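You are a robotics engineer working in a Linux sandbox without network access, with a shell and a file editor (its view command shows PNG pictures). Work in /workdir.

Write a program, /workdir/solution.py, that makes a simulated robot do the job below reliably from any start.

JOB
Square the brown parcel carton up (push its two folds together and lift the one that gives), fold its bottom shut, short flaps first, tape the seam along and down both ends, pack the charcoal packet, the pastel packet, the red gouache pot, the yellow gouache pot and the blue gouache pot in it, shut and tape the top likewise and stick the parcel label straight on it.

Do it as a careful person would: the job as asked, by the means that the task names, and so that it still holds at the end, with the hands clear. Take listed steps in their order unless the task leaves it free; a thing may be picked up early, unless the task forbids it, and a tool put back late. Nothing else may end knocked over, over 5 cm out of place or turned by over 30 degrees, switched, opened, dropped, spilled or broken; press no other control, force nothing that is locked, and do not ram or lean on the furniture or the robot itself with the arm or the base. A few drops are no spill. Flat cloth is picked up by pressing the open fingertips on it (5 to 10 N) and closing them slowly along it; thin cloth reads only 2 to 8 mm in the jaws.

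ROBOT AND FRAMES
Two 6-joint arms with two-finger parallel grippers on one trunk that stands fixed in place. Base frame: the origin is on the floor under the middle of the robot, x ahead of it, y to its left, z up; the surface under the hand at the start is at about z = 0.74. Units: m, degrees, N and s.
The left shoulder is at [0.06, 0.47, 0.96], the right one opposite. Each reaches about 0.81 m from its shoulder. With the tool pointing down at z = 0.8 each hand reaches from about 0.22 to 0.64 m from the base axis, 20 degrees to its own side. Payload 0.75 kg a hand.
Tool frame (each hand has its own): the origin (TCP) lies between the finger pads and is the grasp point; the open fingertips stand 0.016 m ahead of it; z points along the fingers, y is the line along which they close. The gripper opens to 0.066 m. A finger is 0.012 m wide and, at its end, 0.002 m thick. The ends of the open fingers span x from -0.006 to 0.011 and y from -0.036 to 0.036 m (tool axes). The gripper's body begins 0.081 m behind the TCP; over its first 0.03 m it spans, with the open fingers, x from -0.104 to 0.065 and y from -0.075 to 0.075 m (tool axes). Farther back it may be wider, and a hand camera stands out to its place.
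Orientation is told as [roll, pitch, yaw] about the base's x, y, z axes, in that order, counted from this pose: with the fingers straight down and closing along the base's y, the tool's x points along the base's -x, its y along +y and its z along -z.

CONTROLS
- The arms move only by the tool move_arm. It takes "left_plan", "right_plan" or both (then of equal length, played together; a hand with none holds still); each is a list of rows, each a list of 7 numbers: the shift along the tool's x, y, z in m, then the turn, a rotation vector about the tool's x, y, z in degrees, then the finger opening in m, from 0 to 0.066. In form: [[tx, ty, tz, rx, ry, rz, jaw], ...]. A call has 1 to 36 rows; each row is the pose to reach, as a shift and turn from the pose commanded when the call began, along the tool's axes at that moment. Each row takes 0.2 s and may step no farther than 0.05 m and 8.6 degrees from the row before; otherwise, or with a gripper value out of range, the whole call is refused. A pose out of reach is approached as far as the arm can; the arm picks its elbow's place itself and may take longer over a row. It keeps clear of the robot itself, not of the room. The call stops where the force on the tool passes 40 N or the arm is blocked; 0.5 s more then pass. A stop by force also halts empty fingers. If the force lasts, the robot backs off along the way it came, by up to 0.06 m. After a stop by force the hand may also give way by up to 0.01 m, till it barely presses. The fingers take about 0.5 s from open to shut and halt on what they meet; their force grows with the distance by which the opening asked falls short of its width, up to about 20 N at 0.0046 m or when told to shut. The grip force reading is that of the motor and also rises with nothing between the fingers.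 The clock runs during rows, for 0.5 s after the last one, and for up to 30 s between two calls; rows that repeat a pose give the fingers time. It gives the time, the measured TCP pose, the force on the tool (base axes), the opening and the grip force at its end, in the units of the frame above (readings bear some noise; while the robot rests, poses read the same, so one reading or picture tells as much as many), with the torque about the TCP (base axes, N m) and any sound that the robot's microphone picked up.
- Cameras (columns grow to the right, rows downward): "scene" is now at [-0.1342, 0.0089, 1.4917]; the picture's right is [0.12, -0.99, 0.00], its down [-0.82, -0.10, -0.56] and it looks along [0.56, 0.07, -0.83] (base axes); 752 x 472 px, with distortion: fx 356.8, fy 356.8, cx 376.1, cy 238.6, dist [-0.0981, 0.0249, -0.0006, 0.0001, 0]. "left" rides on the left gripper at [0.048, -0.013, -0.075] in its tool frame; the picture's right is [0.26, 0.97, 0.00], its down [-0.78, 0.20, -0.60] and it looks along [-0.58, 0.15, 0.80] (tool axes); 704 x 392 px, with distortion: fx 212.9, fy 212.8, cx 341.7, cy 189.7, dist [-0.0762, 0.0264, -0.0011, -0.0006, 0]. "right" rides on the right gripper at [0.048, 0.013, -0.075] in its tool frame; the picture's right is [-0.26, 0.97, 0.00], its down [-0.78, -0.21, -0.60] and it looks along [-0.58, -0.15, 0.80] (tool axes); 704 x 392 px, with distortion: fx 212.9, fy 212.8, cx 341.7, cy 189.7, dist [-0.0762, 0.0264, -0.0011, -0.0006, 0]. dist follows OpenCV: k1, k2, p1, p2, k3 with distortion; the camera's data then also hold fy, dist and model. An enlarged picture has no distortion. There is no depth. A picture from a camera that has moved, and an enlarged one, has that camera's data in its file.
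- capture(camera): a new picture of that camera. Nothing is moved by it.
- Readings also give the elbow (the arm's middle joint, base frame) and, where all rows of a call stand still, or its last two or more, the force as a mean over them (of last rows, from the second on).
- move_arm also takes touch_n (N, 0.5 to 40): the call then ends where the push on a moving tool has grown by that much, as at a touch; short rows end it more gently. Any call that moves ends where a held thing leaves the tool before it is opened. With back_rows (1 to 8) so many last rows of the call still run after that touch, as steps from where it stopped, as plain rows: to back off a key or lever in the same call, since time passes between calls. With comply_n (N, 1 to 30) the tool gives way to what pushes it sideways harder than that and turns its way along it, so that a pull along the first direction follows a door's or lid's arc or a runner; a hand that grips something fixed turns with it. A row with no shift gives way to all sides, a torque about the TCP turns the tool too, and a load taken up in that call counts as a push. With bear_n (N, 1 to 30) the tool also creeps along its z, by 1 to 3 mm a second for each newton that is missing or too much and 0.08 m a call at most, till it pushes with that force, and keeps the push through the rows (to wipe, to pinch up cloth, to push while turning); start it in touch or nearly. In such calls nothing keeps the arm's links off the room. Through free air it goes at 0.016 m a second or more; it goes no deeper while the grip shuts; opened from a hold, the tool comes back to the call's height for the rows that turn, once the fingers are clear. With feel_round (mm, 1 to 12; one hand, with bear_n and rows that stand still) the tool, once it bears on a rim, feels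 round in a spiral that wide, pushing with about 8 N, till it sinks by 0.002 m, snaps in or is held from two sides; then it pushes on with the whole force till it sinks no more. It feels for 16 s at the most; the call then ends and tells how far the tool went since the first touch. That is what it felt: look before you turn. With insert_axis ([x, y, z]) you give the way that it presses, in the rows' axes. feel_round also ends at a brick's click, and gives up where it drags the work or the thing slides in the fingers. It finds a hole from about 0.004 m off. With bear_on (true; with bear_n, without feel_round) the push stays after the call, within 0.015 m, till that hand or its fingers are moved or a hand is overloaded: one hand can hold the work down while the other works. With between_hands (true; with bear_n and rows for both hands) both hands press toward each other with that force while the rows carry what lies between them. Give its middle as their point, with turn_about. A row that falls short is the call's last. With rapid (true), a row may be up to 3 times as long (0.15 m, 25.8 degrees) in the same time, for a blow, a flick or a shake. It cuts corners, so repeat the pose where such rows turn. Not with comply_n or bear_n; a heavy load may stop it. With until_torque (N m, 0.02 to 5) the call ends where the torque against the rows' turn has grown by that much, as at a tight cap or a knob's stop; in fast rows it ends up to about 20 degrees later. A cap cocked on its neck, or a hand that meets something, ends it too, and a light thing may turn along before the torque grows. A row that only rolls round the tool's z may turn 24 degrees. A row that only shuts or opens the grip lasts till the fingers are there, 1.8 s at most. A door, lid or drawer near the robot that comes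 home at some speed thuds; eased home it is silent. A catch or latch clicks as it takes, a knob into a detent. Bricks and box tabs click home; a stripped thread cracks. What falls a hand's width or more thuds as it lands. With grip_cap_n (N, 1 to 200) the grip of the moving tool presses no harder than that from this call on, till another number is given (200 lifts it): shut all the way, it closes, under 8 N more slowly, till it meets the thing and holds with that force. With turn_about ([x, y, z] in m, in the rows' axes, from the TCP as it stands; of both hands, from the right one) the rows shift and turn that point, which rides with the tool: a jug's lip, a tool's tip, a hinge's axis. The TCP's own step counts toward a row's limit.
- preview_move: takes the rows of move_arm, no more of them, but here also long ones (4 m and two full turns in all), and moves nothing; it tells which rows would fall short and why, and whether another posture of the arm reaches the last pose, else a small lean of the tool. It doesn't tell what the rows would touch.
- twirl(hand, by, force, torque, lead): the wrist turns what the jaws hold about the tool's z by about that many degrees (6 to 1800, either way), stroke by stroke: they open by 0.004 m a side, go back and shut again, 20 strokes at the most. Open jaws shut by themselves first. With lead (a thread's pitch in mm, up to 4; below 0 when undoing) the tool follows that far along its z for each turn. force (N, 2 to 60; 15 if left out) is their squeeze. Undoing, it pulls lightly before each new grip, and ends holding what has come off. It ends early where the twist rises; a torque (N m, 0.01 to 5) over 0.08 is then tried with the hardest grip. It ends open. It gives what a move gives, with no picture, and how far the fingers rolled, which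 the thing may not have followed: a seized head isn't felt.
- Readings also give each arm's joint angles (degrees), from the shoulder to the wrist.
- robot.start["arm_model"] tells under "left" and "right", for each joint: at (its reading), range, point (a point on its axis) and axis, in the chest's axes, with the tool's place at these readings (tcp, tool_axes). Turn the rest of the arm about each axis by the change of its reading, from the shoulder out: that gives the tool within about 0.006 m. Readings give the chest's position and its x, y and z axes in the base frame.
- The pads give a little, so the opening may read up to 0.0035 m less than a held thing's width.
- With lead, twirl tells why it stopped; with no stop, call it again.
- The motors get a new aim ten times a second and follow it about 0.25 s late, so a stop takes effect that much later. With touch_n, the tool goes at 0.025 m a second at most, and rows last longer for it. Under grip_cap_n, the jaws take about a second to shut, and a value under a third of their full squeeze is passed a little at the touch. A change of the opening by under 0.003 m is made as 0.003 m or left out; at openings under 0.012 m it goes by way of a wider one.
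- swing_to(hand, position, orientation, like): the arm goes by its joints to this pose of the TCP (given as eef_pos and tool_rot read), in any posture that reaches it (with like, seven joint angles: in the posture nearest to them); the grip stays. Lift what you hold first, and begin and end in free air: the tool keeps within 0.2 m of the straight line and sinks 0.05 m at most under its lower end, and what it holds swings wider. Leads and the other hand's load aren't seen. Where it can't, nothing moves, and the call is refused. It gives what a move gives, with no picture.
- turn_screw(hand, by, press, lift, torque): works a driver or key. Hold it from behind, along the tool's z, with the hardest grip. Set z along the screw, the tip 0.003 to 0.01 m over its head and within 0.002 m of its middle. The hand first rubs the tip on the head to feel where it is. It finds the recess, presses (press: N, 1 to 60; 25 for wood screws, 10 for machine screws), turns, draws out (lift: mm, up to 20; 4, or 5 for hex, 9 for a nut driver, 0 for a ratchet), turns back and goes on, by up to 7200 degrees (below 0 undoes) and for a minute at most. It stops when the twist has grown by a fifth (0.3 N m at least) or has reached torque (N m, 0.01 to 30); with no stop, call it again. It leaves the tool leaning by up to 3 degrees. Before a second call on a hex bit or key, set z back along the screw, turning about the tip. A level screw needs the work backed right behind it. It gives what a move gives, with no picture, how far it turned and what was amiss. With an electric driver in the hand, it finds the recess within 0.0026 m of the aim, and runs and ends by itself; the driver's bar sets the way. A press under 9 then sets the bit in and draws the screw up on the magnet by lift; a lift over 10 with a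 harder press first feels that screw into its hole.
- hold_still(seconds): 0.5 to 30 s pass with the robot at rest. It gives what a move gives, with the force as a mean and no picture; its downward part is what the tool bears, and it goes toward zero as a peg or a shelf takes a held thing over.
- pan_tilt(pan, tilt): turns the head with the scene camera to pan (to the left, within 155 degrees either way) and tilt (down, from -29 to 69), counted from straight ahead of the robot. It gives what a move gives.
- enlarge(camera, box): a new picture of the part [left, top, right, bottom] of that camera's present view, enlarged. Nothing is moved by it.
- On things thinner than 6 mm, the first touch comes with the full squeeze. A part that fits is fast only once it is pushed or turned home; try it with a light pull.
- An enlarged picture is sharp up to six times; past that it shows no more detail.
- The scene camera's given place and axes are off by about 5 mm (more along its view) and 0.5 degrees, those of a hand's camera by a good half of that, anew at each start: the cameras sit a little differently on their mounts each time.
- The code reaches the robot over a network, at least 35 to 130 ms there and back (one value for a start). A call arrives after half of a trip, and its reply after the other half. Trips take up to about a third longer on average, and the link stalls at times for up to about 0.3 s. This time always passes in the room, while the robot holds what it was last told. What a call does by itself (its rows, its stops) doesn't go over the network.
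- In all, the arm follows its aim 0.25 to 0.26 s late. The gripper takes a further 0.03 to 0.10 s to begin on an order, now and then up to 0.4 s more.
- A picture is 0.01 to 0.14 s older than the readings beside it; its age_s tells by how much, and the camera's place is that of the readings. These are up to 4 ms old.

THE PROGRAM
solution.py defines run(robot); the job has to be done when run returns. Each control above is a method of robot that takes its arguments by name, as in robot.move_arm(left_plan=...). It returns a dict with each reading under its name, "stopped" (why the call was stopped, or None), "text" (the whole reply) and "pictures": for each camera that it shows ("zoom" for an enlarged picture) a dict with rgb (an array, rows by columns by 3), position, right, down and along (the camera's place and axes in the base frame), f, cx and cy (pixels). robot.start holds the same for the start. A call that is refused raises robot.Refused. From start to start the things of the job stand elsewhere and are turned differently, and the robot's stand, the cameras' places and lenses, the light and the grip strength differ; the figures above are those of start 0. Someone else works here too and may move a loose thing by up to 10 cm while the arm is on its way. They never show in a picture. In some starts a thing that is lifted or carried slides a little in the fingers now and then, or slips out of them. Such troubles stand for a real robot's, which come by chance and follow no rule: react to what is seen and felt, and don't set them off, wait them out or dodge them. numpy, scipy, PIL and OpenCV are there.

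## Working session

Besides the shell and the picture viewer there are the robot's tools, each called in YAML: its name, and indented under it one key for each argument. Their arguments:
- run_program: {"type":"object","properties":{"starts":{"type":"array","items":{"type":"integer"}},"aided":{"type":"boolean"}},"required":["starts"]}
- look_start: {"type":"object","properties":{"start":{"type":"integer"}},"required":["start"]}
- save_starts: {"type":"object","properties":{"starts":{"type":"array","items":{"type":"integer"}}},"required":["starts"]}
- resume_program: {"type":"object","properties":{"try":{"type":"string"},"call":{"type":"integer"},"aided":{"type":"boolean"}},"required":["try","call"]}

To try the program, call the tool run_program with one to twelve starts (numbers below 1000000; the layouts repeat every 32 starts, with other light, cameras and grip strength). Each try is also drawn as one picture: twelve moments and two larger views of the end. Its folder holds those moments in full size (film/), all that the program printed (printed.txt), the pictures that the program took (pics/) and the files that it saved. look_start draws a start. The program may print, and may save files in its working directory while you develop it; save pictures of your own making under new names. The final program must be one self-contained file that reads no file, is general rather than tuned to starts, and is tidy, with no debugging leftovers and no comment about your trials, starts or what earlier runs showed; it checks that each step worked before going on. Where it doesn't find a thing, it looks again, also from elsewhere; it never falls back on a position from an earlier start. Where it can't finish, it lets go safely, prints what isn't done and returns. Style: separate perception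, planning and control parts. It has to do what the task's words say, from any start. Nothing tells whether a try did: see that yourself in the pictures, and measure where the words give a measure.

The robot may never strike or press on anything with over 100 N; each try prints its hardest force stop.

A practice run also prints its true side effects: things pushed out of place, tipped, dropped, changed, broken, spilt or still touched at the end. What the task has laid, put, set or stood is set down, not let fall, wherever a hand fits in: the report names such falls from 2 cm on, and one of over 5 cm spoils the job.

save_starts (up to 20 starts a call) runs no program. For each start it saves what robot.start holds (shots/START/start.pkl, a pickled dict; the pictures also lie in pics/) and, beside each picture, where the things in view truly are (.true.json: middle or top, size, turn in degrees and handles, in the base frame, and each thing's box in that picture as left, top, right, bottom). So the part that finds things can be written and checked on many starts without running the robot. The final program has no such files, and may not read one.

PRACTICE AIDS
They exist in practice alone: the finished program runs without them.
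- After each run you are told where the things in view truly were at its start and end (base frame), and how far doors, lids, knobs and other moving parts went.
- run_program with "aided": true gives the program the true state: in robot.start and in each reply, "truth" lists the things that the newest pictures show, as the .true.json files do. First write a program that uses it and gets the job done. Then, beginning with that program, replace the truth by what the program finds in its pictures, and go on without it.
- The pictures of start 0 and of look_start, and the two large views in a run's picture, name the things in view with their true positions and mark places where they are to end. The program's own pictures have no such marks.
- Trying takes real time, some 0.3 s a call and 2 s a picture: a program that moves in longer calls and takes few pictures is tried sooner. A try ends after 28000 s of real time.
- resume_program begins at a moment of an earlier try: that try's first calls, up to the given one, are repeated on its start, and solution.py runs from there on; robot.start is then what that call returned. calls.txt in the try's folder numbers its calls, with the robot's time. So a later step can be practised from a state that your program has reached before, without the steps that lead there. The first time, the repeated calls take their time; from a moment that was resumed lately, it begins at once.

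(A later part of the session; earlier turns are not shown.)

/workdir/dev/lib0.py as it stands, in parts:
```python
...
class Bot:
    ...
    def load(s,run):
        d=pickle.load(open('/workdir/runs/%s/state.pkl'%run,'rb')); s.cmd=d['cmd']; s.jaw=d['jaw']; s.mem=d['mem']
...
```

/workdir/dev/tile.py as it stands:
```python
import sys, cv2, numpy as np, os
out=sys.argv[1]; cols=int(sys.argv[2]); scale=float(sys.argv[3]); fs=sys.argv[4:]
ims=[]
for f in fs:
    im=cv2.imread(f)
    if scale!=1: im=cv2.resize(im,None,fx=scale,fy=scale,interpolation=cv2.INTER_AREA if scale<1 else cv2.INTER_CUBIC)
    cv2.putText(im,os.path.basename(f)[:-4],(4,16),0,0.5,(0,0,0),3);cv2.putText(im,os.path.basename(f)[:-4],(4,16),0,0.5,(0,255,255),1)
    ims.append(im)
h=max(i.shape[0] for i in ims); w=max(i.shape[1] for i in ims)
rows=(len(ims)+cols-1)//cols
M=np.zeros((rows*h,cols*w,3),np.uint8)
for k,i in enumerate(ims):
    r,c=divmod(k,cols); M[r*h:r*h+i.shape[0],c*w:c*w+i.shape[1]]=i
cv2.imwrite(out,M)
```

View /workdir/dev/a.png

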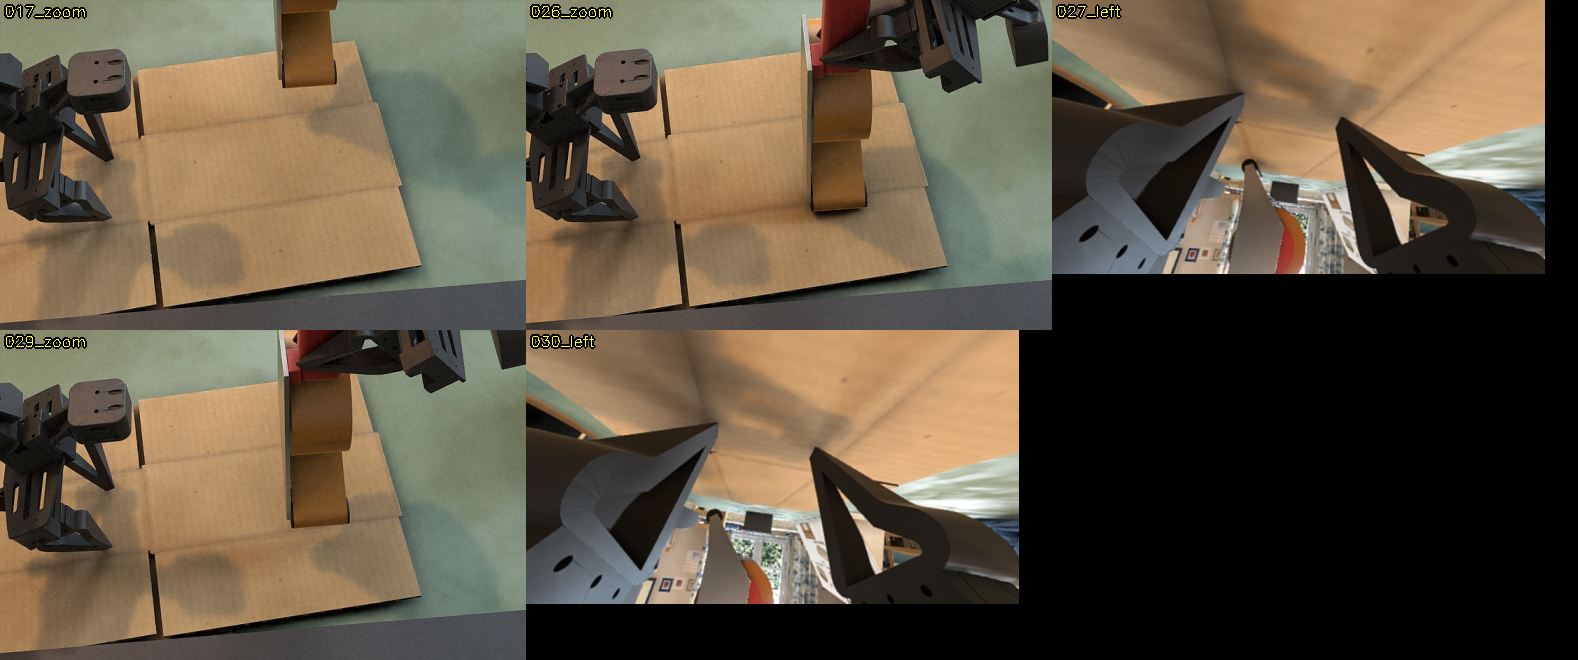

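```bash
cd /workdir; ls; cat solution.py
```

```text
dev
pics
runs
shots
solution.py
start0
import sys; sys.path.insert(0,'/workdir/dev')
from lib1 import *
def main(b):
    d=-X; R=['right']; box=[290,190,450,320]
    b.swing('left',tip([.35,.12,.80],aim(-Y,60))); b.go(left=tip([.35,.12,.754],aim(-Y,60))); b.show('hold',['left'])
    P=np.array([.43,-.08,.81])
    b.swing('right',use(P+.03*Z,d,85),like=np.array([40,16,105,70,45,70])); b.go(right=use(P,d,85)); b.show('use',R); b.fix('right'); b.show('use',R); gt(b); print(b.trim['right'])
    b.zoom('scene',box)
    for z in (.775,.768,.762,.757):
        P[2]=z; b.go(right=use(P,d,85),step=.01); b.show('z%.3f'%z,R); gt(b)
    for k in range(3):
        P=P+.04*d; b.go(right=use(P,d,85),step=.01); b.show('run',R); gt(b)
    b.zoom('scene',box); b.cap('left')
    P[2]=.80; b.go(right=use(P,d,85),step=.01); b.show('up',R); gt(b)
    b.zoom('scene',box); b.cap('left')
def run(robot): run_safe(robot,main,(11,7))
```

```bash
cd /workdir/dev; ls; cat lib0.py; cat lib1.py; cat last.sh
```

```text
__pycache__
a.png
b.png
c.png
deck.png
fit1.py
fit2.py
last.sh
lib0.py
lib1.py
m0.png
m12.png
m4.png
m8.png
mont.py
ortho.py
tile.py
import numpy as np, pickle, os, time, copy
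from scipy.spatial.transform import Rotation as Rot
def unit(v):
    v=np.asarray(v,float); return v/np.linalg.norm(v)
def rot(axis,deg): return Rot.from_rotvec(unit(axis)*np.radians(deg)).as_matrix()
X,Y,Z=np.eye(3)
DOWN=np.diag([-1.,1.,-1.])
def pose(p,R=np.eye(3)):
    T=np.eye(4); T[:3,:3]=R; T[:3,3]=p; return T
def inv(T): return pose(-T[:3,:3].T@T[:3,3],T[:3,:3].T)
def rpy2R(r): return Rot.from_euler('xyz',r,degrees=True).as_matrix()@DOWN
def R2rpy(R): return Rot.from_matrix(R@DOWN).as_euler('xyz',degrees=True)
def rv(R): return np.degrees(Rot.from_matrix(R).as_rotvec())
def axes(z,y=None,x=None):
    z=unit(z)
    if y is not None:
        y=unit(np.asarray(y,float)-z*np.dot(y,z)); x=np.cross(y,z)
    else:
        x=unit(np.asarray(x,float)-z*np.dot(x,z)); y=np.cross(z,x)
    return np.column_stack([x,y,z])
def blend(A,B,s):
    return pose(A[:3,3]*(1-s)+B[:3,3]*s, A[:3,:3]@Rot.from_rotvec(s*Rot.from_matrix(A[:3,:3].T@B[:3,:3]).as_rotvec()).as_matrix())
SH={'left':np.array([.06,.47,.96]),'right':np.array([.06,-.47,.96])}
SG={'left':-1,'right':1}
LO=np.array([-175,-104,2,-175,-105,-175.]); HI=np.array([175,70,178,175,126,175.])
FWD=np.column_stack([-Z,Y,X])
def fk(side,q,full=False):
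    s=SG[side]
    R1=rot(Z,s*q[0]); R2=R1@rot(Y,q[1]); e=SH[side]+R2@[.06,0,.3]
    R3=R2@rot(Y,q[2]-90); w=e+R3@[.3,0,0]; R4=R3@rot(X,s*q[3]); R5=R4@rot(Y,q[4]); R6=R5@rot(X,s*q[5])
    T=pose(w+R6@[.2,0,0],R6@FWD)
    if full: return T,[SH[side],SH[side],e,e,w,w],[s*Z,R1@Y,R1@Y,s*R3@X,R4@Y,s*R5@X]
    return T
def ik_all(side,T):
    s=SG[side]; w=T[:3,3]-.2*T[:3,2]-SH[side]
    a=np.degrees(np.arctan2(w[1],w[0])); r=np.hypot(w[0],w[1]); d=np.hypot(r,w[2]); L=np.hypot(.06,.3)
    c=(L*L+d*d-.09)/(2*L*d)
    if abs(c)>1: return []
    up=np.degrees(np.arctan2(w[2],r)+np.arccos(c)); q2=np.degrees(np.arctan2(.3,.06))-up
    e=L*np.array([np.cos(np.radians(up)),np.sin(np.radians(up))])
    dn=-np.degrees(np.arctan2(w[2]-e[1],r-e[0])); q3=dn-q2+90
    M=(rot(Z,a)@rot(Y,dn)).T@T[:3,:3]@FWD.T
    u,v,t=Rot.from_matrix(M).as_euler('XYX',degrees=True)
    wr=lambda x:(x+180)%360-180
    return [np.array([s*a,q2,q3,s*u,v,s*t]),np.array([s*a,q2,q3,s*wr(u+180),-v,s*wr(t+180)])]
def ik(side,T,like):
    c=[q for q in ik_all(side,T) if (q>=LO).all() and (q<=HI).all()]
    return min(c,key=lambda q:np.abs(q-like).sum()) if c else None
np.set_printoptions(precision=4,suppress=True,linewidth=170)
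class Bot:
    def __init__(s,robot,resume=None):
        import sys; sys.stdout=open('out.txt','w',buffering=1)
        s.r=robot; s.last=robot.start; s.n=0; s.log=[]; s.snap={}; s.mem={}
        if resume:
            import glob
            s.snap=pickle.load(open(glob.glob('/workdir/runs/%03d_*/snap.pkl'%resume[0])[0],'rb')); s.n=resume[1]
            s.cmd,s.jaw,s.mem,s.last=copy.deepcopy(s.snap[s.n]); return
        s.cmd={h:s.meas(h) for h in SH}; s.jaw={h:min(.066,s.last[h+'_grip_width']) for h in SH}
    def meas(s,h): return pose(s.last[h+'_eef_pos'],rpy2R(s.last[h+'_tool_rot']))
    def q(s,h): return np.delete(np.array(s.last[h+'_joint angles']),2)
    def call(s,name,**kw):
        s.keep(); t=time.time(); r=getattr(s.r,name)(**kw); s.n+=1
        if 'left_eef_pos' in r: s.last=r
        s.log.append((name,kw,{k:v for k,v in r.items() if k!='pictures'},{h:s.cmd[h].copy() for h in SH},time.time()-t))
        return r
    def keep(s): s.snap[s.n]=copy.deepcopy((s.cmd,s.jaw,s.mem,{k:v for k,v in s.last.items() if k!='pictures'}))
    def save(s):
        s.keep(); pickle.dump(s.snap,open('snap.pkl','wb'))
        pickle.dump(s.log,open('log.pkl','wb'))
        pickle.dump(dict(cmd=s.cmd,jaw=s.jaw,n=s.n,mem=getattr(s,'mem',None)),open('state.pkl','wb'))
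    def load(s,run):
        d=pickle.load(open('/workdir/runs/%s/state.pkl'%run,'rb')); s.cmd=d['cmd']; s.jaw=d['jaw']; s.mem=d['mem']
    def show(s,tag,hs=('left','right')):
        for h in hs:
            M=s.meas(h); C=s.cmd[h]; L=s.last
            print(f"[{s.n}] t={L['t']} {tag} {h[0]} p={M[:3,3]} e={np.round((M[:3,3]-C[:3,3])*1e3,1)} er={np.round(rv(M[:3,:3]@C[:3,:3].T),1)} F={L[h+'_wrist_force']} w={L[h+'_grip_width']} g={L[h+'_grip_force']} q={s.q(h).round(0)}", 'S' if L['stopped'] else '')
    def swing(s,h,T,like=None):
        q=ik(h,T,s.q(h) if like is None else like)
        r=s.call('swing_to',hand=h,position=T[:3,3].tolist(),orientation=R2rpy(T[:3,:3]).tolist(),like=np.insert(q,2,0).tolist())
        s.cmd[h]=T.copy(); return r
    def go(s,left=None,right=None,step=.025,turn=6,jaw=None,hold=0,**kw):
        """waypoint lists (equal length) of commanded poses"""
        W={h:([v] if isinstance(v,np.ndarray) else list(v)) for h,v in (('left',left),('right',right)) if v is not None}
        for h,j in (jaw or {}).items():
            s.jaw[h]=j
            if h not in W: W[h]=[s.cmd[h]]*(max([len(v) for v in W.values()] or [1]))
        P={h:[] for h in W}; cur={h:s.cmd[h] for h in W}
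        for k in range(len(next(iter(W.values())))):
            n=1
            for h in W:
                D=inv(cur[h])@W[h][k]
                n=max(n,int(np.ceil(np.linalg.norm(D[:3,3])/step-1e-6)),int(np.ceil(np.linalg.norm(rv(D[:3,:3]))/turn-1e-6)))
            for h in W:
                P[h]+=[blend(cur[h],W[h][k],(i+1)/n) for i in range(n)]; cur[h]=W[h][k]
        for h in W: P[h]+=[P[h][-1]]*hold
        N=len(next(iter(P.values()))); parts=int(np.ceil(N/36)); sz=int(np.ceil(N/parts))
        for a in range(0,N,sz):
            args={}
            for h in W:
                I=inv(s.cmd[h]); rows=[]
                for T in P[h][a:a+sz]:
                    D=I@T; rows.append([*map(float,D[:3,3]),*map(float,rv(D[:3,:3])),float(s.jaw[h])])
                args[h+'_plan']=rows
            r=s.call('move_arm',**args,**kw)
            for h in W: s.cmd[h]=P[h][a:a+sz][-1]
            if r['stopped']:
                print('STOP',r['stopped'][:110])
                for h in W: s.cmd[h]=s.meas(h)
                break
        return r
    def grip(s,h,w,**kw): return s.go(jaw={h:w},hold=3,**kw)
    def cap(s,c): return s.call('capture',camera=c)
    def zoom(s,c,b): return s.call('enlarge',camera=c,box=[int(v) for v in b])
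    def truth(s,r=None): return {t['name'].replace('brown parcel ',''):t for t in (r or s.last).get('truth',[])}
def shift(T,d): 
    T=T.copy(); T[:3,3]+=d; return T
def project(c,P):
    P=np.atleast_2d(P)-c['position']; z=P@c['along']; x=P@c['right']/z; y=P@c['down']/z
    if 'dist' in c:
        k1,k2,p1,p2,k3=c['dist']; r=x*x+y*y; g=1+k1*r+k2*r*r+k3*r**3
        x,y=x*g+2*p1*x*y+p2*(r+2*x*x),y*g+p1*(r+2*y*y)+2*p2*x*y
    return np.column_stack([c['f']*x+c['cx'],c.get('fy',c['f'])*y+c['cy']])
def rays(c,uv):
    import cv2
    uv=np.atleast_2d(np.asarray(uv,float)); K=np.array([[c['f'],0,c['cx']],[0,c.get('fy',c['f']),c['cy']],[0,0,1]])
    n=cv2.undistortPointsIter(uv.reshape(-1,1,2),K,np.asarray(c.get('dist',np.zeros(5)),float),None,None,(3,40,1e-8)).reshape(-1,2)
    return n[:,:1]*c['right']+n[:,1:]*c['down']+c['along']
def onz(c,uv,z):
    d=rays(c,uv); return c['position']+d*((z-c['position'][2])/d[:,2:])
def loadcam(path):
    import json,cv2
    c={k:(np.array(v) if isinstance(v,list) else v) for k,v in json.load(open(path+'.json')).items()}
    c['rgb']=cv2.imread(path+'.png')[:,:,::-1].copy(); return c
def tr(b,r=None,keys=None):
    T=b.truth(r); o=[]
    for n,t in T.items():
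        n=n.replace('carton ','')
        if keys and not any(k in n for k in keys): continue
        if 'now' in t: o.append('%s=%d'%(''.join(w[0] for w in n.split()),t['now']))
        elif n in('carton','red tape gun','parcel label'): o.append('%s %s y%d t%d'%(n,t['centre'],t['yaw'],t['tilt']))
    print('   T:',' '.join(sorted(o)))
def settle(b,n=2,**goal):
    for i in range(n):
        W={}
        for h,G in goal.items():
            M=b.meas(h); C=b.cmd[h]
            W[h]=pose(C[:3,3]+G[:3,3]-M[:3,3],G[:3,:3]@M[:3,:3].T@C[:3,:3])
        b.go(**W)
def at(P,R,ahead=.016,off=(0,0)): return pose(np.asarray(P)-R@[off[0],off[1],ahead],R)
def aim(d,elev,flip=False):
    z=unit(d)*np.cos(np.radians(elev))-Z*np.sin(np.radians(elev)); y=np.cross(Z,d)
    return axes(z,y=-y if flip else y)
from lib0 import *
import lib0
def levers(h,q):
    T,P,A=fk(h,q,True); e,w=P[2],P[4]; t=T[:3,3]; A=np.array(A); P=np.array(P)
    m=lambda p:-np.cross(A,p-P)[:,2]
    return .8*m(.5*(P[0]+e))*[1,1,0,0,0,0]+.7*m(.5*(e+w))*[1,1,1,0,0,0]+m(w+.45*(t-w))
def jac(h,q):
    T,P,A=fk(h,q,True); return np.array([np.r_[np.cross(a,T[:3,3]-p),a] for p,a in zip(P,A)]).T
def play(h,q):
    g=levers(h,q)
    return g*[0,-1.56,-.57,-4.76,-2.75,0]+[0,-.13,-.15,0,0,0], np.array([.17,.64,.18,.17,.25,.17])+abs(g)*[0,.46,.61,0,0,0]
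class Bot(lib0.Bot):
    def __init__(s,robot,resume=None):
        super().__init__(robot,resume)
        if not resume:
            s.mem['want']={h:s.meas(h) for h in SH}; s.mem['lean']={h:np.zeros(6) for h in SH}; s.mem['qw']={h:s.q(h) for h in SH}; s.mem['trim']={h:np.zeros(6) for h in SH}
        s.want,s.lean,s.qw,s.trim=(s.mem[k] for k in('want','lean','qw','trim'))
    def show(s,tag,hs=('left','right')):
        for h in hs:
            M=s.meas(h); C=s.want[h]; L=s.last
            print(f"[{s.n}] {tag} {h[0]} p={M[:3,3].round(3)} e={np.round((M[:3,3]-C[:3,3])*1e3).astype(int)} r={np.round(rv(M[:3,:3]@C[:3,:3].T)).astype(int)} F={np.round(L[h+'_wrist_force']).astype(int)} w={L[h+'_grip_width']*1e3:.1f} g={L[h+'_grip_force']:.0f} q={s.q(h).round().astype(int)}", 'S' if L['stopped'] else '')
    def resync(s,h):
        s.cmd[h]=s.meas(h); s.want[h]=s.meas(h); q=ik(h,s.meas(h),s.q(h)); s.qw[h]=s.q(h) if q is None else q; s.lean[h]=np.zeros(6)
    def swing(s,h,T,like=None):
        q=ik(h,T,s.q(h) if like is None else like); assert q is not None,('no ik',h,T)
        ln=np.clip((q-s.q(h))/3,-1,1); sag,bb=play(h,q); qc=q+sag+bb*ln+s.trim[h]; C=fk(h,qc)
        r=s.call('swing_to',hand=h,position=C[:3,3].tolist(),orientation=R2rpy(C[:3,:3]).tolist(),like=np.insert(qc,2,0).tolist())
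        s.cmd[h]=C; s.want[h]=T.copy(); s.qw[h]=q; s.lean[h]=ln
        if r['stopped']: print('STOP',r['stopped'][:110]); s.resync(h)
        return r
    def go(s,left=None,right=None,step=.025,turn=5.5,jaw=None,hold=0,**kw):
        W={h:([v] if isinstance(v,np.ndarray) else list(v)) for h,v in (('left',left),('right',right)) if v is not None}
        n0=max([len(v) for v in W.values()] or [1])
        for h,j in (jaw or {}).items():
            s.jaw[h]=j
            if h not in W: W[h]=[s.want[h]]*n0
        P={h:[] for h in W}; cur={h:s.want[h] for h in W}
        for k in range(n0):
            n=1
            for h in W:
                D=inv(cur[h])@W[h][k]
                n=max(n,int(np.ceil(np.linalg.norm(D[:3,3])/step-1e-6)),int(np.ceil(np.linalg.norm(rv(D[:3,:3]))/turn-1e-6)))
            for h in W:
                P[h]+=[blend(cur[h],W[h][k],(i+1)/n) for i in range(n)]; cur[h]=W[h][k]
        S={}
        for h in W:
            q,ln,S[h]=s.qw[h],s.lean[h],[]
            for T in P[h]+[P[h][-1]]*hold:
                qn=ik(h,T,q); assert qn is not None,('no ik',h,T,ik_all(h,T))
                if abs(qn-q).max()>30: print('JUMP',h,q,qn)
                ln=np.clip(ln+(qn-q)/.12,-1,1); q=qn; sag,bb=play(h,q)
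                S[h].append((T,q,ln,fk(h,q+sag+bb*ln+s.trim[h])))
        N=len(next(iter(S.values()))); parts=int(np.ceil(N/36)); sz=int(np.ceil(N/parts))
        for a in range(0,N,sz):
            args={}
            for h in W:
                I=inv(s.cmd[h]); rows=[]
                for st in S[h][a:a+sz]:
                    D=I@st[3]; rows.append([*map(float,D[:3,3]),*map(float,rv(D[:3,:3])),float(s.jaw[h])])
                args[h+'_plan']=rows
            r=s.call('move_arm',**args,**kw)
            for h in W: s.want[h],s.qw[h],s.lean[h],s.cmd[h]=S[h][a:a+sz][-1]
            if r['stopped']:
                print('STOP',r['stopped'][:150])
                for h in W: s.resync(h)
                break
        return r
    def fix(s,*hs):
        """take the remaining error as a load and trim it out"""
        for h in hs:
            q=ik(h,s.meas(h),s.qw[h]); s.trim[h]=s.trim[h]+(s.qw[h]-q)
        return s.go(**{h:s.want[h] for h in hs})
def tip(P,R):
    """pose whose fingertips' middle is at P"""
    return pose(np.asarray(P)-R@[.0025,0,.016],R)
def run_safe(robot,f,resume=None):
    import traceback
    b=Bot(robot,resume)
    try: f(b)
    except Exception: print(traceback.format_exc()[-900:])
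    finally: b.save()
def gunH(beta): return pose([-.052,-.0155,-.004],rot(Y,-beta)@DOWN)
def use(P,d,psi,beta=40):
    a=np.cross(Z,d); h=np.cos(np.radians(psi))*d+np.sin(np.radians(psi))*Z; R=np.column_stack([-h,np.cross(a,-h),a])
    return pose(np.array(P)-R@[.1415,-.0505,0],R)@gunH(beta)
def gt(b,beta=40):
    t=b.truth().get('red tape gun')
    if t is None: return
    P=b.meas('right')@inv(gunH(beta))
    print('   gun t%d'%(t['tilt']),'err c',((np.array(t['centre'])-P[:3,3])*1e3).round(),'h',((np.array(t['handles'][0])-(P@[-.094,-.016,0,1])[:3])*1e3).round())
#!/bin/bash
# usage: last.sh [cols scale]  -> prints out.txt of newest run, tiles its pictures into dev/a.png
cd /workdir; R=$(ls -d runs/[0-9]* | sort -t/ -k2 -n | tail -1); echo $R; cut -c1-${W:-175} $R/out.txt | grep -E "${G:-.}"; tail -5 $R/printed.txt 2>/dev/null
F=$(ls $R/pics/*.png | grep -v '/000_' | grep -E "${PIC:-.}"); [ -n "$F" ] && python3 dev/tile.py dev/a.png ${1:-3} ${2:-0.66} $F
```

```bash
cd /workdir; ls runs; ls runs/012_start3 runs/012_start3/*/; cat runs/012_start3/out.txt | cut -c1-200; cat runs/012_start3/calls.txt; python3 -c "
import json;d=json.load(open('shots/3/pics/'+[f for f in __import__('os').listdir('shots/3/pics') if 'scene.true' in f][0]))
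for t in (d if isinstance(d,list) else d['things']): print(t)
" | cut -c1-420
```

```text
002_start1
003_start3
004_start3
005_start3
006_start3
007_start1
007_start3
007_start4
008_start3
009_start3
010_start3
011_start3
012_start3
runs/012_start3:
calls.txt
film
film.png
log.pkl
out.txt
pics
printed.txt
snap.pkl
solution.py
state.pkl

runs/012_start3/film/:
00_0s.png
01_0s.png
02_5s.png
03_5s.png
04_10s.png
05_10s.png
06_15s.png
07_15s.png
08_20s.png
09_20s.png
10_25s.png
11_25s.png

runs/012_start3/pics/:
017_zoom.json
017_zoom.png
026_zoom.json
026_zoom.png
027_left.json
027_left.png
029_zoom.json
029_zoom.png
030_left.json
030_left.png
[9] hold l p=[0.351 0.125 0.774] e=[ 1 -1  5] r=[0 0 0] F=[-5  7 13] w=65.5 g=0 q=[  40   30  114   57   27 -100] 
[11] use r p=[ 0.449 -0.08   1.   ] e=[ 1 -4 -5] r=[0 0 0] F=[3 1 1] w=21.7 g=33 q=[32 20 87 52 51 94] 
[12] use r p=[ 0.446 -0.077  0.999] e=[-2 -1 -6] r=[-1  1  0] F=[-10  -7  -6] w=21.7 g=33 q=[33 20 87 52 51 94] 
   gun t90 err c [2. 1. 2.] h [ 3. -0.  3.]
[ 0.3242 -0.1477 -0.5563  0.1344  0.034   0.0796]
[14] z0.775 r p=[ 0.449 -0.075  0.971] e=[1 1 0] r=[0 0 0] F=[2 1 1] w=21.7 g=33 q=[33 23 90 56 48 89] 
   gun t90 err c [3. 1. 2.] h [4. 0. 2.]
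[15] z0.768 r p=[ 0.449 -0.076  0.964] e=[1 1 0] r=[0 0 0] F=[2 1 0] w=21.7 g=33 q=[33 23 90 57 47 87] 
   gun t90 err c [3. 1. 3.] h [3. 0. 3.]
[16] z0.762 r p=[ 0.449 -0.075  0.958] e=[1 1 0] r=[0 0 0] F=[3 0 0] w=21.7 g=33 q=[33 24 91 57 47 86] 
   gun t90 err c [3. 1. 2.] h [4. 0. 3.]
[17] z0.757 r p=[ 0.45  -0.074  0.958] e=[2 2 5] r=[0 0 0] F=[1 0 4] w=21.7 g=33 q=[33 24 91 58 46 86] 
   gun t91 err c [3. 1. 3.] h [4. 0. 2.]
[18] run r p=[ 0.409 -0.074  0.958] e=[1 2 5] r=[1 0 0] F=[12  6 -1] w=21.7 g=34 q=[ 36  18 100  62  43  82] 
   gun t91 err c [3. 0. 2.] h [3. 1. 2.]
[19] run r p=[ 0.369 -0.074  0.958] e=[1 3 5] r=[1 0 0] F=[10  6 -1] w=21.7 g=33 q=[ 39  13 108  65  38  80] 
   gun t91 err c [3. 1. 2.] h [3. 1. 2.]
[20] run r p=[ 0.33  -0.072  0.958] e=[2 4 5] r=[1 0 0] F=[10  7 -1] w=21.7 g=33 q=[ 43   8 115  68  34  80] 
   gun t91 err c [3. 1. 3.] h [4. 1. 2.]
[23] up r p=[ 0.327 -0.073  0.991] e=[-1  3 -5] r=[0 1 0] F=[  0   1 -12] w=21.7 g=33 q=[ 44   5 111  58  38  92] 
   gun t89 err c [3. 1. 1.] h [4. 1. 2.]
1 2.0 s swing_to
2 3.5 s move_arm
3 5.1 s move_arm
4 5.2 s capture
5 6.7 s move_arm
6 6.8 s enlarge
7 8.3 s move_arm
8 10.3 s swing_to
9 11.3 s move_arm
10 13.7 s swing_to
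11 14.7 s move_arm
12 15.4 s move_arm
13 15.5 s enlarge
14 16.8 s move_arm
15 17.6 s move_arm
16 18.4 s move_arm
17 19.1 s move_arm
18 20.5 s move_arm
19 21.8 s move_arm
20 23.2 s move_arm
21 23.2 s enlarge
22 23.3 s capture
23 24.9 s move_arm
24 24.9 s enlarge
25 24.9 s capture
{'name': 'brown parcel carton', 'centre': [0.348, 0.133, 0.742], 'size': [0.24, 0.101, 0.004], 'yaw': -85.0, 'tilt': 0, 'foot_top_z': [0.74, 0.743]}
{'name': 'charcoal packet', 'centre': [0.249, 0.374, 0.76], 'size': [0.14, 0.045, 0.024], 'yaw': 102.0, 'tilt': 0, 'foot_top_z': [0.748, 0.772], 'box': [161, 287, 228, 325]}
{'name': 'brown parcel carton inside', 'top': [0.303, 0.129, 0.828], 'size': [0.228, 0.158], 'yaw': -85.0}
{'name': 'pastel packet', 'centre': [0.332, 0.392, 0.759], 'size': [0.085, 0.045, 0.022], 'yaw': 102.0, 'tilt': 0, 'foot_top_z': [0.748, 0.77], 'box': [175, 262, 214, 291]}
{'name': 'red gouache pot', 'centre': [0.484, 0.471, 0.774], 'size': [0.042, 0.042, 0.052], 'yaw': 102.0, 'tilt': 0, 'foot_top_z': [0.748, 0.8], 'box': [162, 213, 185, 237]}
{'name': 'yellow gouache pot', 'centre': [0.503, 0.383, 0.774], 'size': [0.042, 0.042, 0.052], 'yaw': 102.0, 'tilt': 0, 'foot_top_z': [0.748, 0.8], 'box': [197, 205, 219, 228]}
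{'name': 'blue gouache pot', 'centre': [0.42, 0.411, 0.774], 'size': [0.042, 0.042, 0.052], 'yaw': 102.0, 'tilt': 0, 'foot_top_z': [0.748, 0.8], 'box': [180, 231, 203, 255]}
{'name': 'parcel label', 'centre': [0.424, -0.48, 0.815], 'size': [0.076, 0.114, 0.0], 'yaw': -74.0, 'tilt': 0, 'foot_top_z': [0.814, 0.816], 'box': [519, 188, 570, 228]}
{'name': 'label feeder', 'centre': [0.449, -0.473, 0.777], 'size': [0.12, 0.118, 0.075], 'yaw': -74.0, 'tilt': 0, 'foot_top_z': [0.74, 0.815], 'box': [499, 180, 568, 238]}
{'name': 'red tape gun', 'centre': [0.353, -0.305, 0.769], 'size': [0.307, 0.125, 0.058], 'yaw': 6.0, 'tilt': 0, 'foot_top_z': [0.74, 0.798], 'handles': [[0.261, -0.331, 0.769]], 'box': [449, 190, 516, 298]}
{'name': 'parcel goods board', 'centre': [0.371, 0.4, 0.744], 'size': [0.17, 0.33, 0.008], 'yaw': 102.0, 'tilt': 0, 'foot_top_z': [0.74, 0.748], 'box': [159, 210, 237, 326]}
{'name': 'brown parcel carton left top flap', 'centre': [0.434, 0.176, 0.749], 'handles': [[0.469, 0.179, 0.749]], 'moves': 'turns', 'axis': [-0.09, 1.0, -0.03], 'pivot': [0.391, 0.172, 0.749], 'now': 0.0, 'shut_open': [90.0, 0.0], 'box': [255, 220, 320, 256]}
{'name': 'carton leaflet', 'centre': [0.718, -0.321, 0.873], 'size': [0.42, 0.193, 0.265], 'yaw': -86.0, 'tilt': 0, 'foot_top_z': [0.74, 1.005], 'box': [381, 58, 538, 185]}
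{'name': 'small canvas', 'centre': [0.63, 0.72, 0.869], 'size': [0.24, 0.18, 0.018], 'yaw': -3.0, 'tilt': 0, 'foot_top_z': [0.86, 0.878], 'box': [28, 135, 128, 204]}
{'name': 'brown parcel carton left wall', 'centre': [0.345, 0.168, 0.749], 'moves': 'turns', 'axis': [-1.0, -0.09, 0.0], 'pivot': [0.352, 0.083, 0.75], 'now': 2.0, 'shut_open': [90.0, 0.0], 'box': [252, 246, 325, 291]}
{'name': 'brown parcel carton front top flap', 'centre': [0.441, 0.141, 0.742], 'handles': [[0.476, 0.144, 0.742]], 'moves': 'turns', 'axis': [0.09, -1.0, 0.0], 'pivot': [0.398, 0.137, 0.742], 'now': 0.0, 'shut_open': [90.0, 0.0], 'box': [256, 221, 322, 245]}
```

View /workdir/dev/a.png

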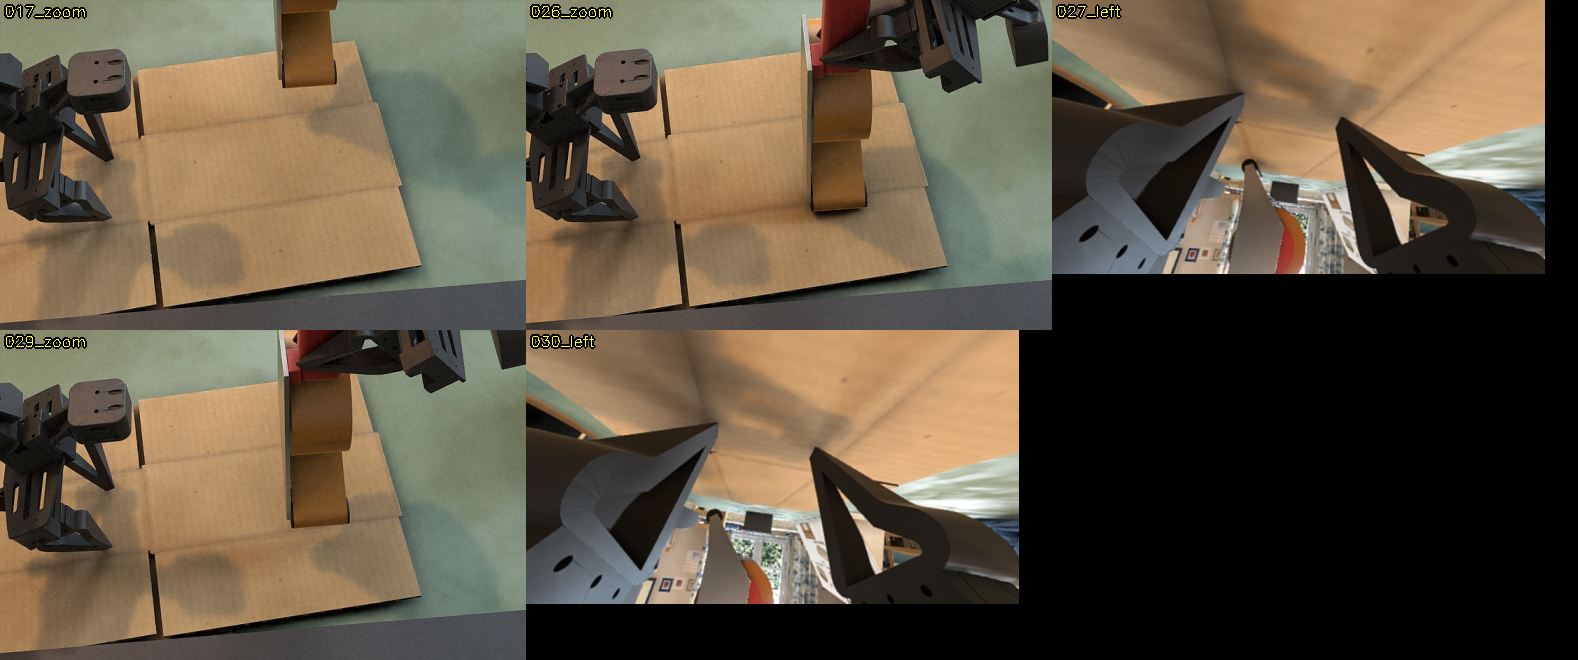

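```bash
cd /workdir; ls runs/00[2-7]*/pics | head -80; ls pics | head
```

```text
runs/002_start1/pics:
000_left.json
000_left.png
000_right.json
000_right.png
000_scene.json
000_scene.png

runs/003_start3/pics:
000_left.json
000_left.png
000_right.json
000_right.png
000_scene.json
000_scene.png
001_zoom.json
001_zoom.png
002_zoom.json
002_zoom.png
003_zoom.json
003_zoom.png
004_zoom.json
004_zoom.png
005_zoom.json
005_zoom.png
006_zoom.json
006_zoom.png
007_zoom.json
007_zoom.png
008_zoom.json
008_zoom.png
009_zoom.json
009_zoom.png

runs/004_start3/pics:
000_left.json
000_left.png
000_right.json
000_right.png
000_scene.json
000_scene.png
003_right.json
003_right.png
004_zoom.json
004_zoom.png
006_right.json
006_right.png
007_zoom.json
007_zoom.png
010_right.json
010_right.png
011_zoom.json
011_zoom.png
014_right.json
014_right.png
015_zoom.json
015_zoom.png
017_right.json
017_right.png
018_zoom.json
018_zoom.png
021_right.json
021_right.png
023_right.json
023_right.png
026_left.json
026_left.png
027_zoom.json
027_zoom.png
028_scene.json
028_scene.png

runs/005_start3/pics:
000_left.json
000_left.png
000_right.json
000_right.png
000_scene.json
000_scene.png
011_zoom.json
```

View /workdir/runs/012_start3/film.png

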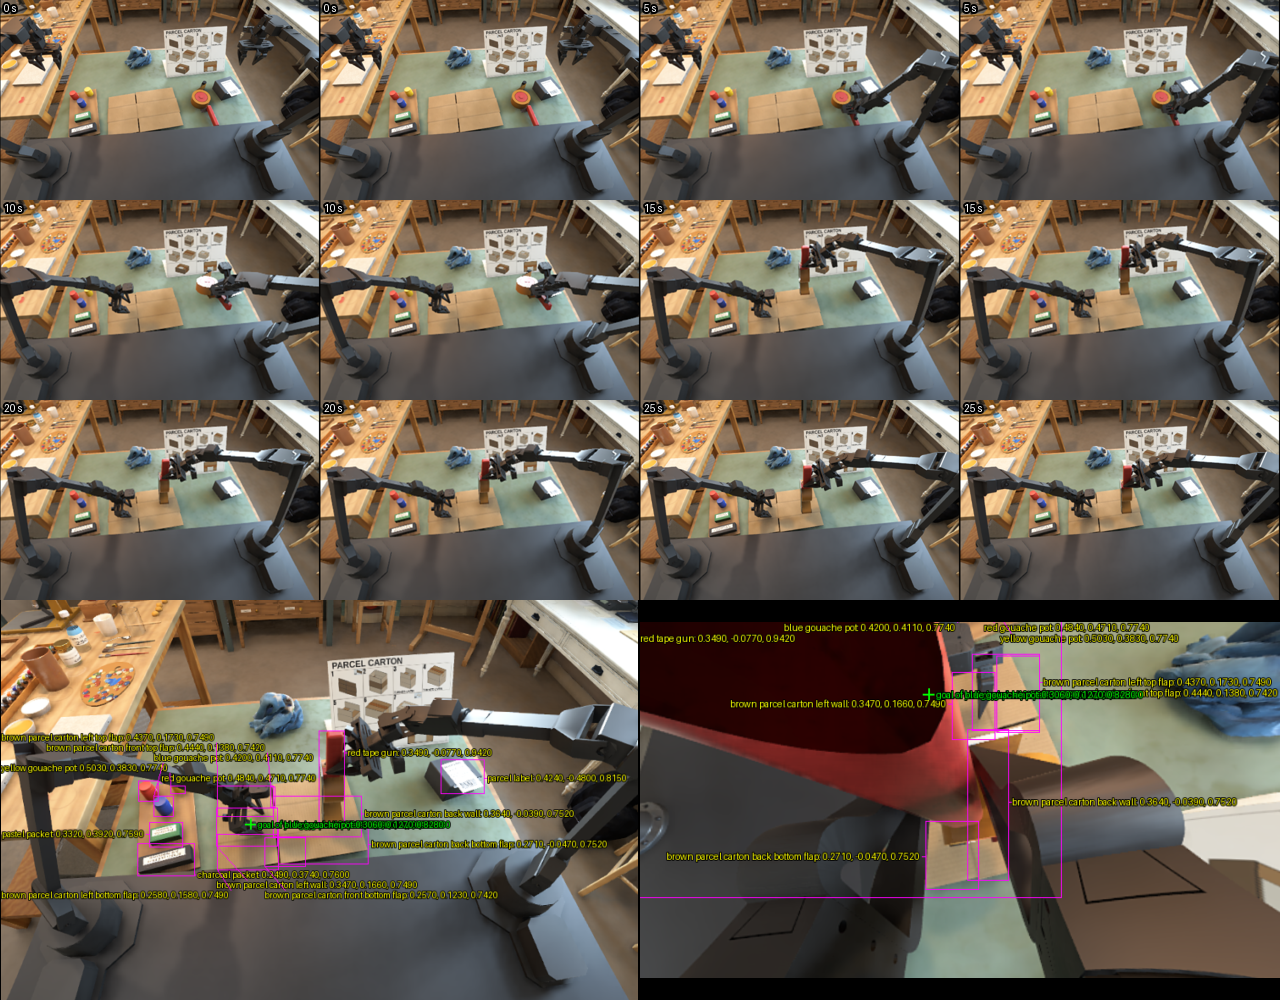

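```bash
cd /workdir; python3 dev/tile.py dev/a.png 3 0.7 runs/003_start3/pics/00[1-9]_zoom.png; python3 dev/tile.py dev/b.png 3 0.7 runs/004_start3/pics/0{03,06,10,14,17,21,23}_right.png runs/004_start3/pics/027_zoom.png runs/004_start3/pics/018_zoom.png
```

```text
(no output)
```

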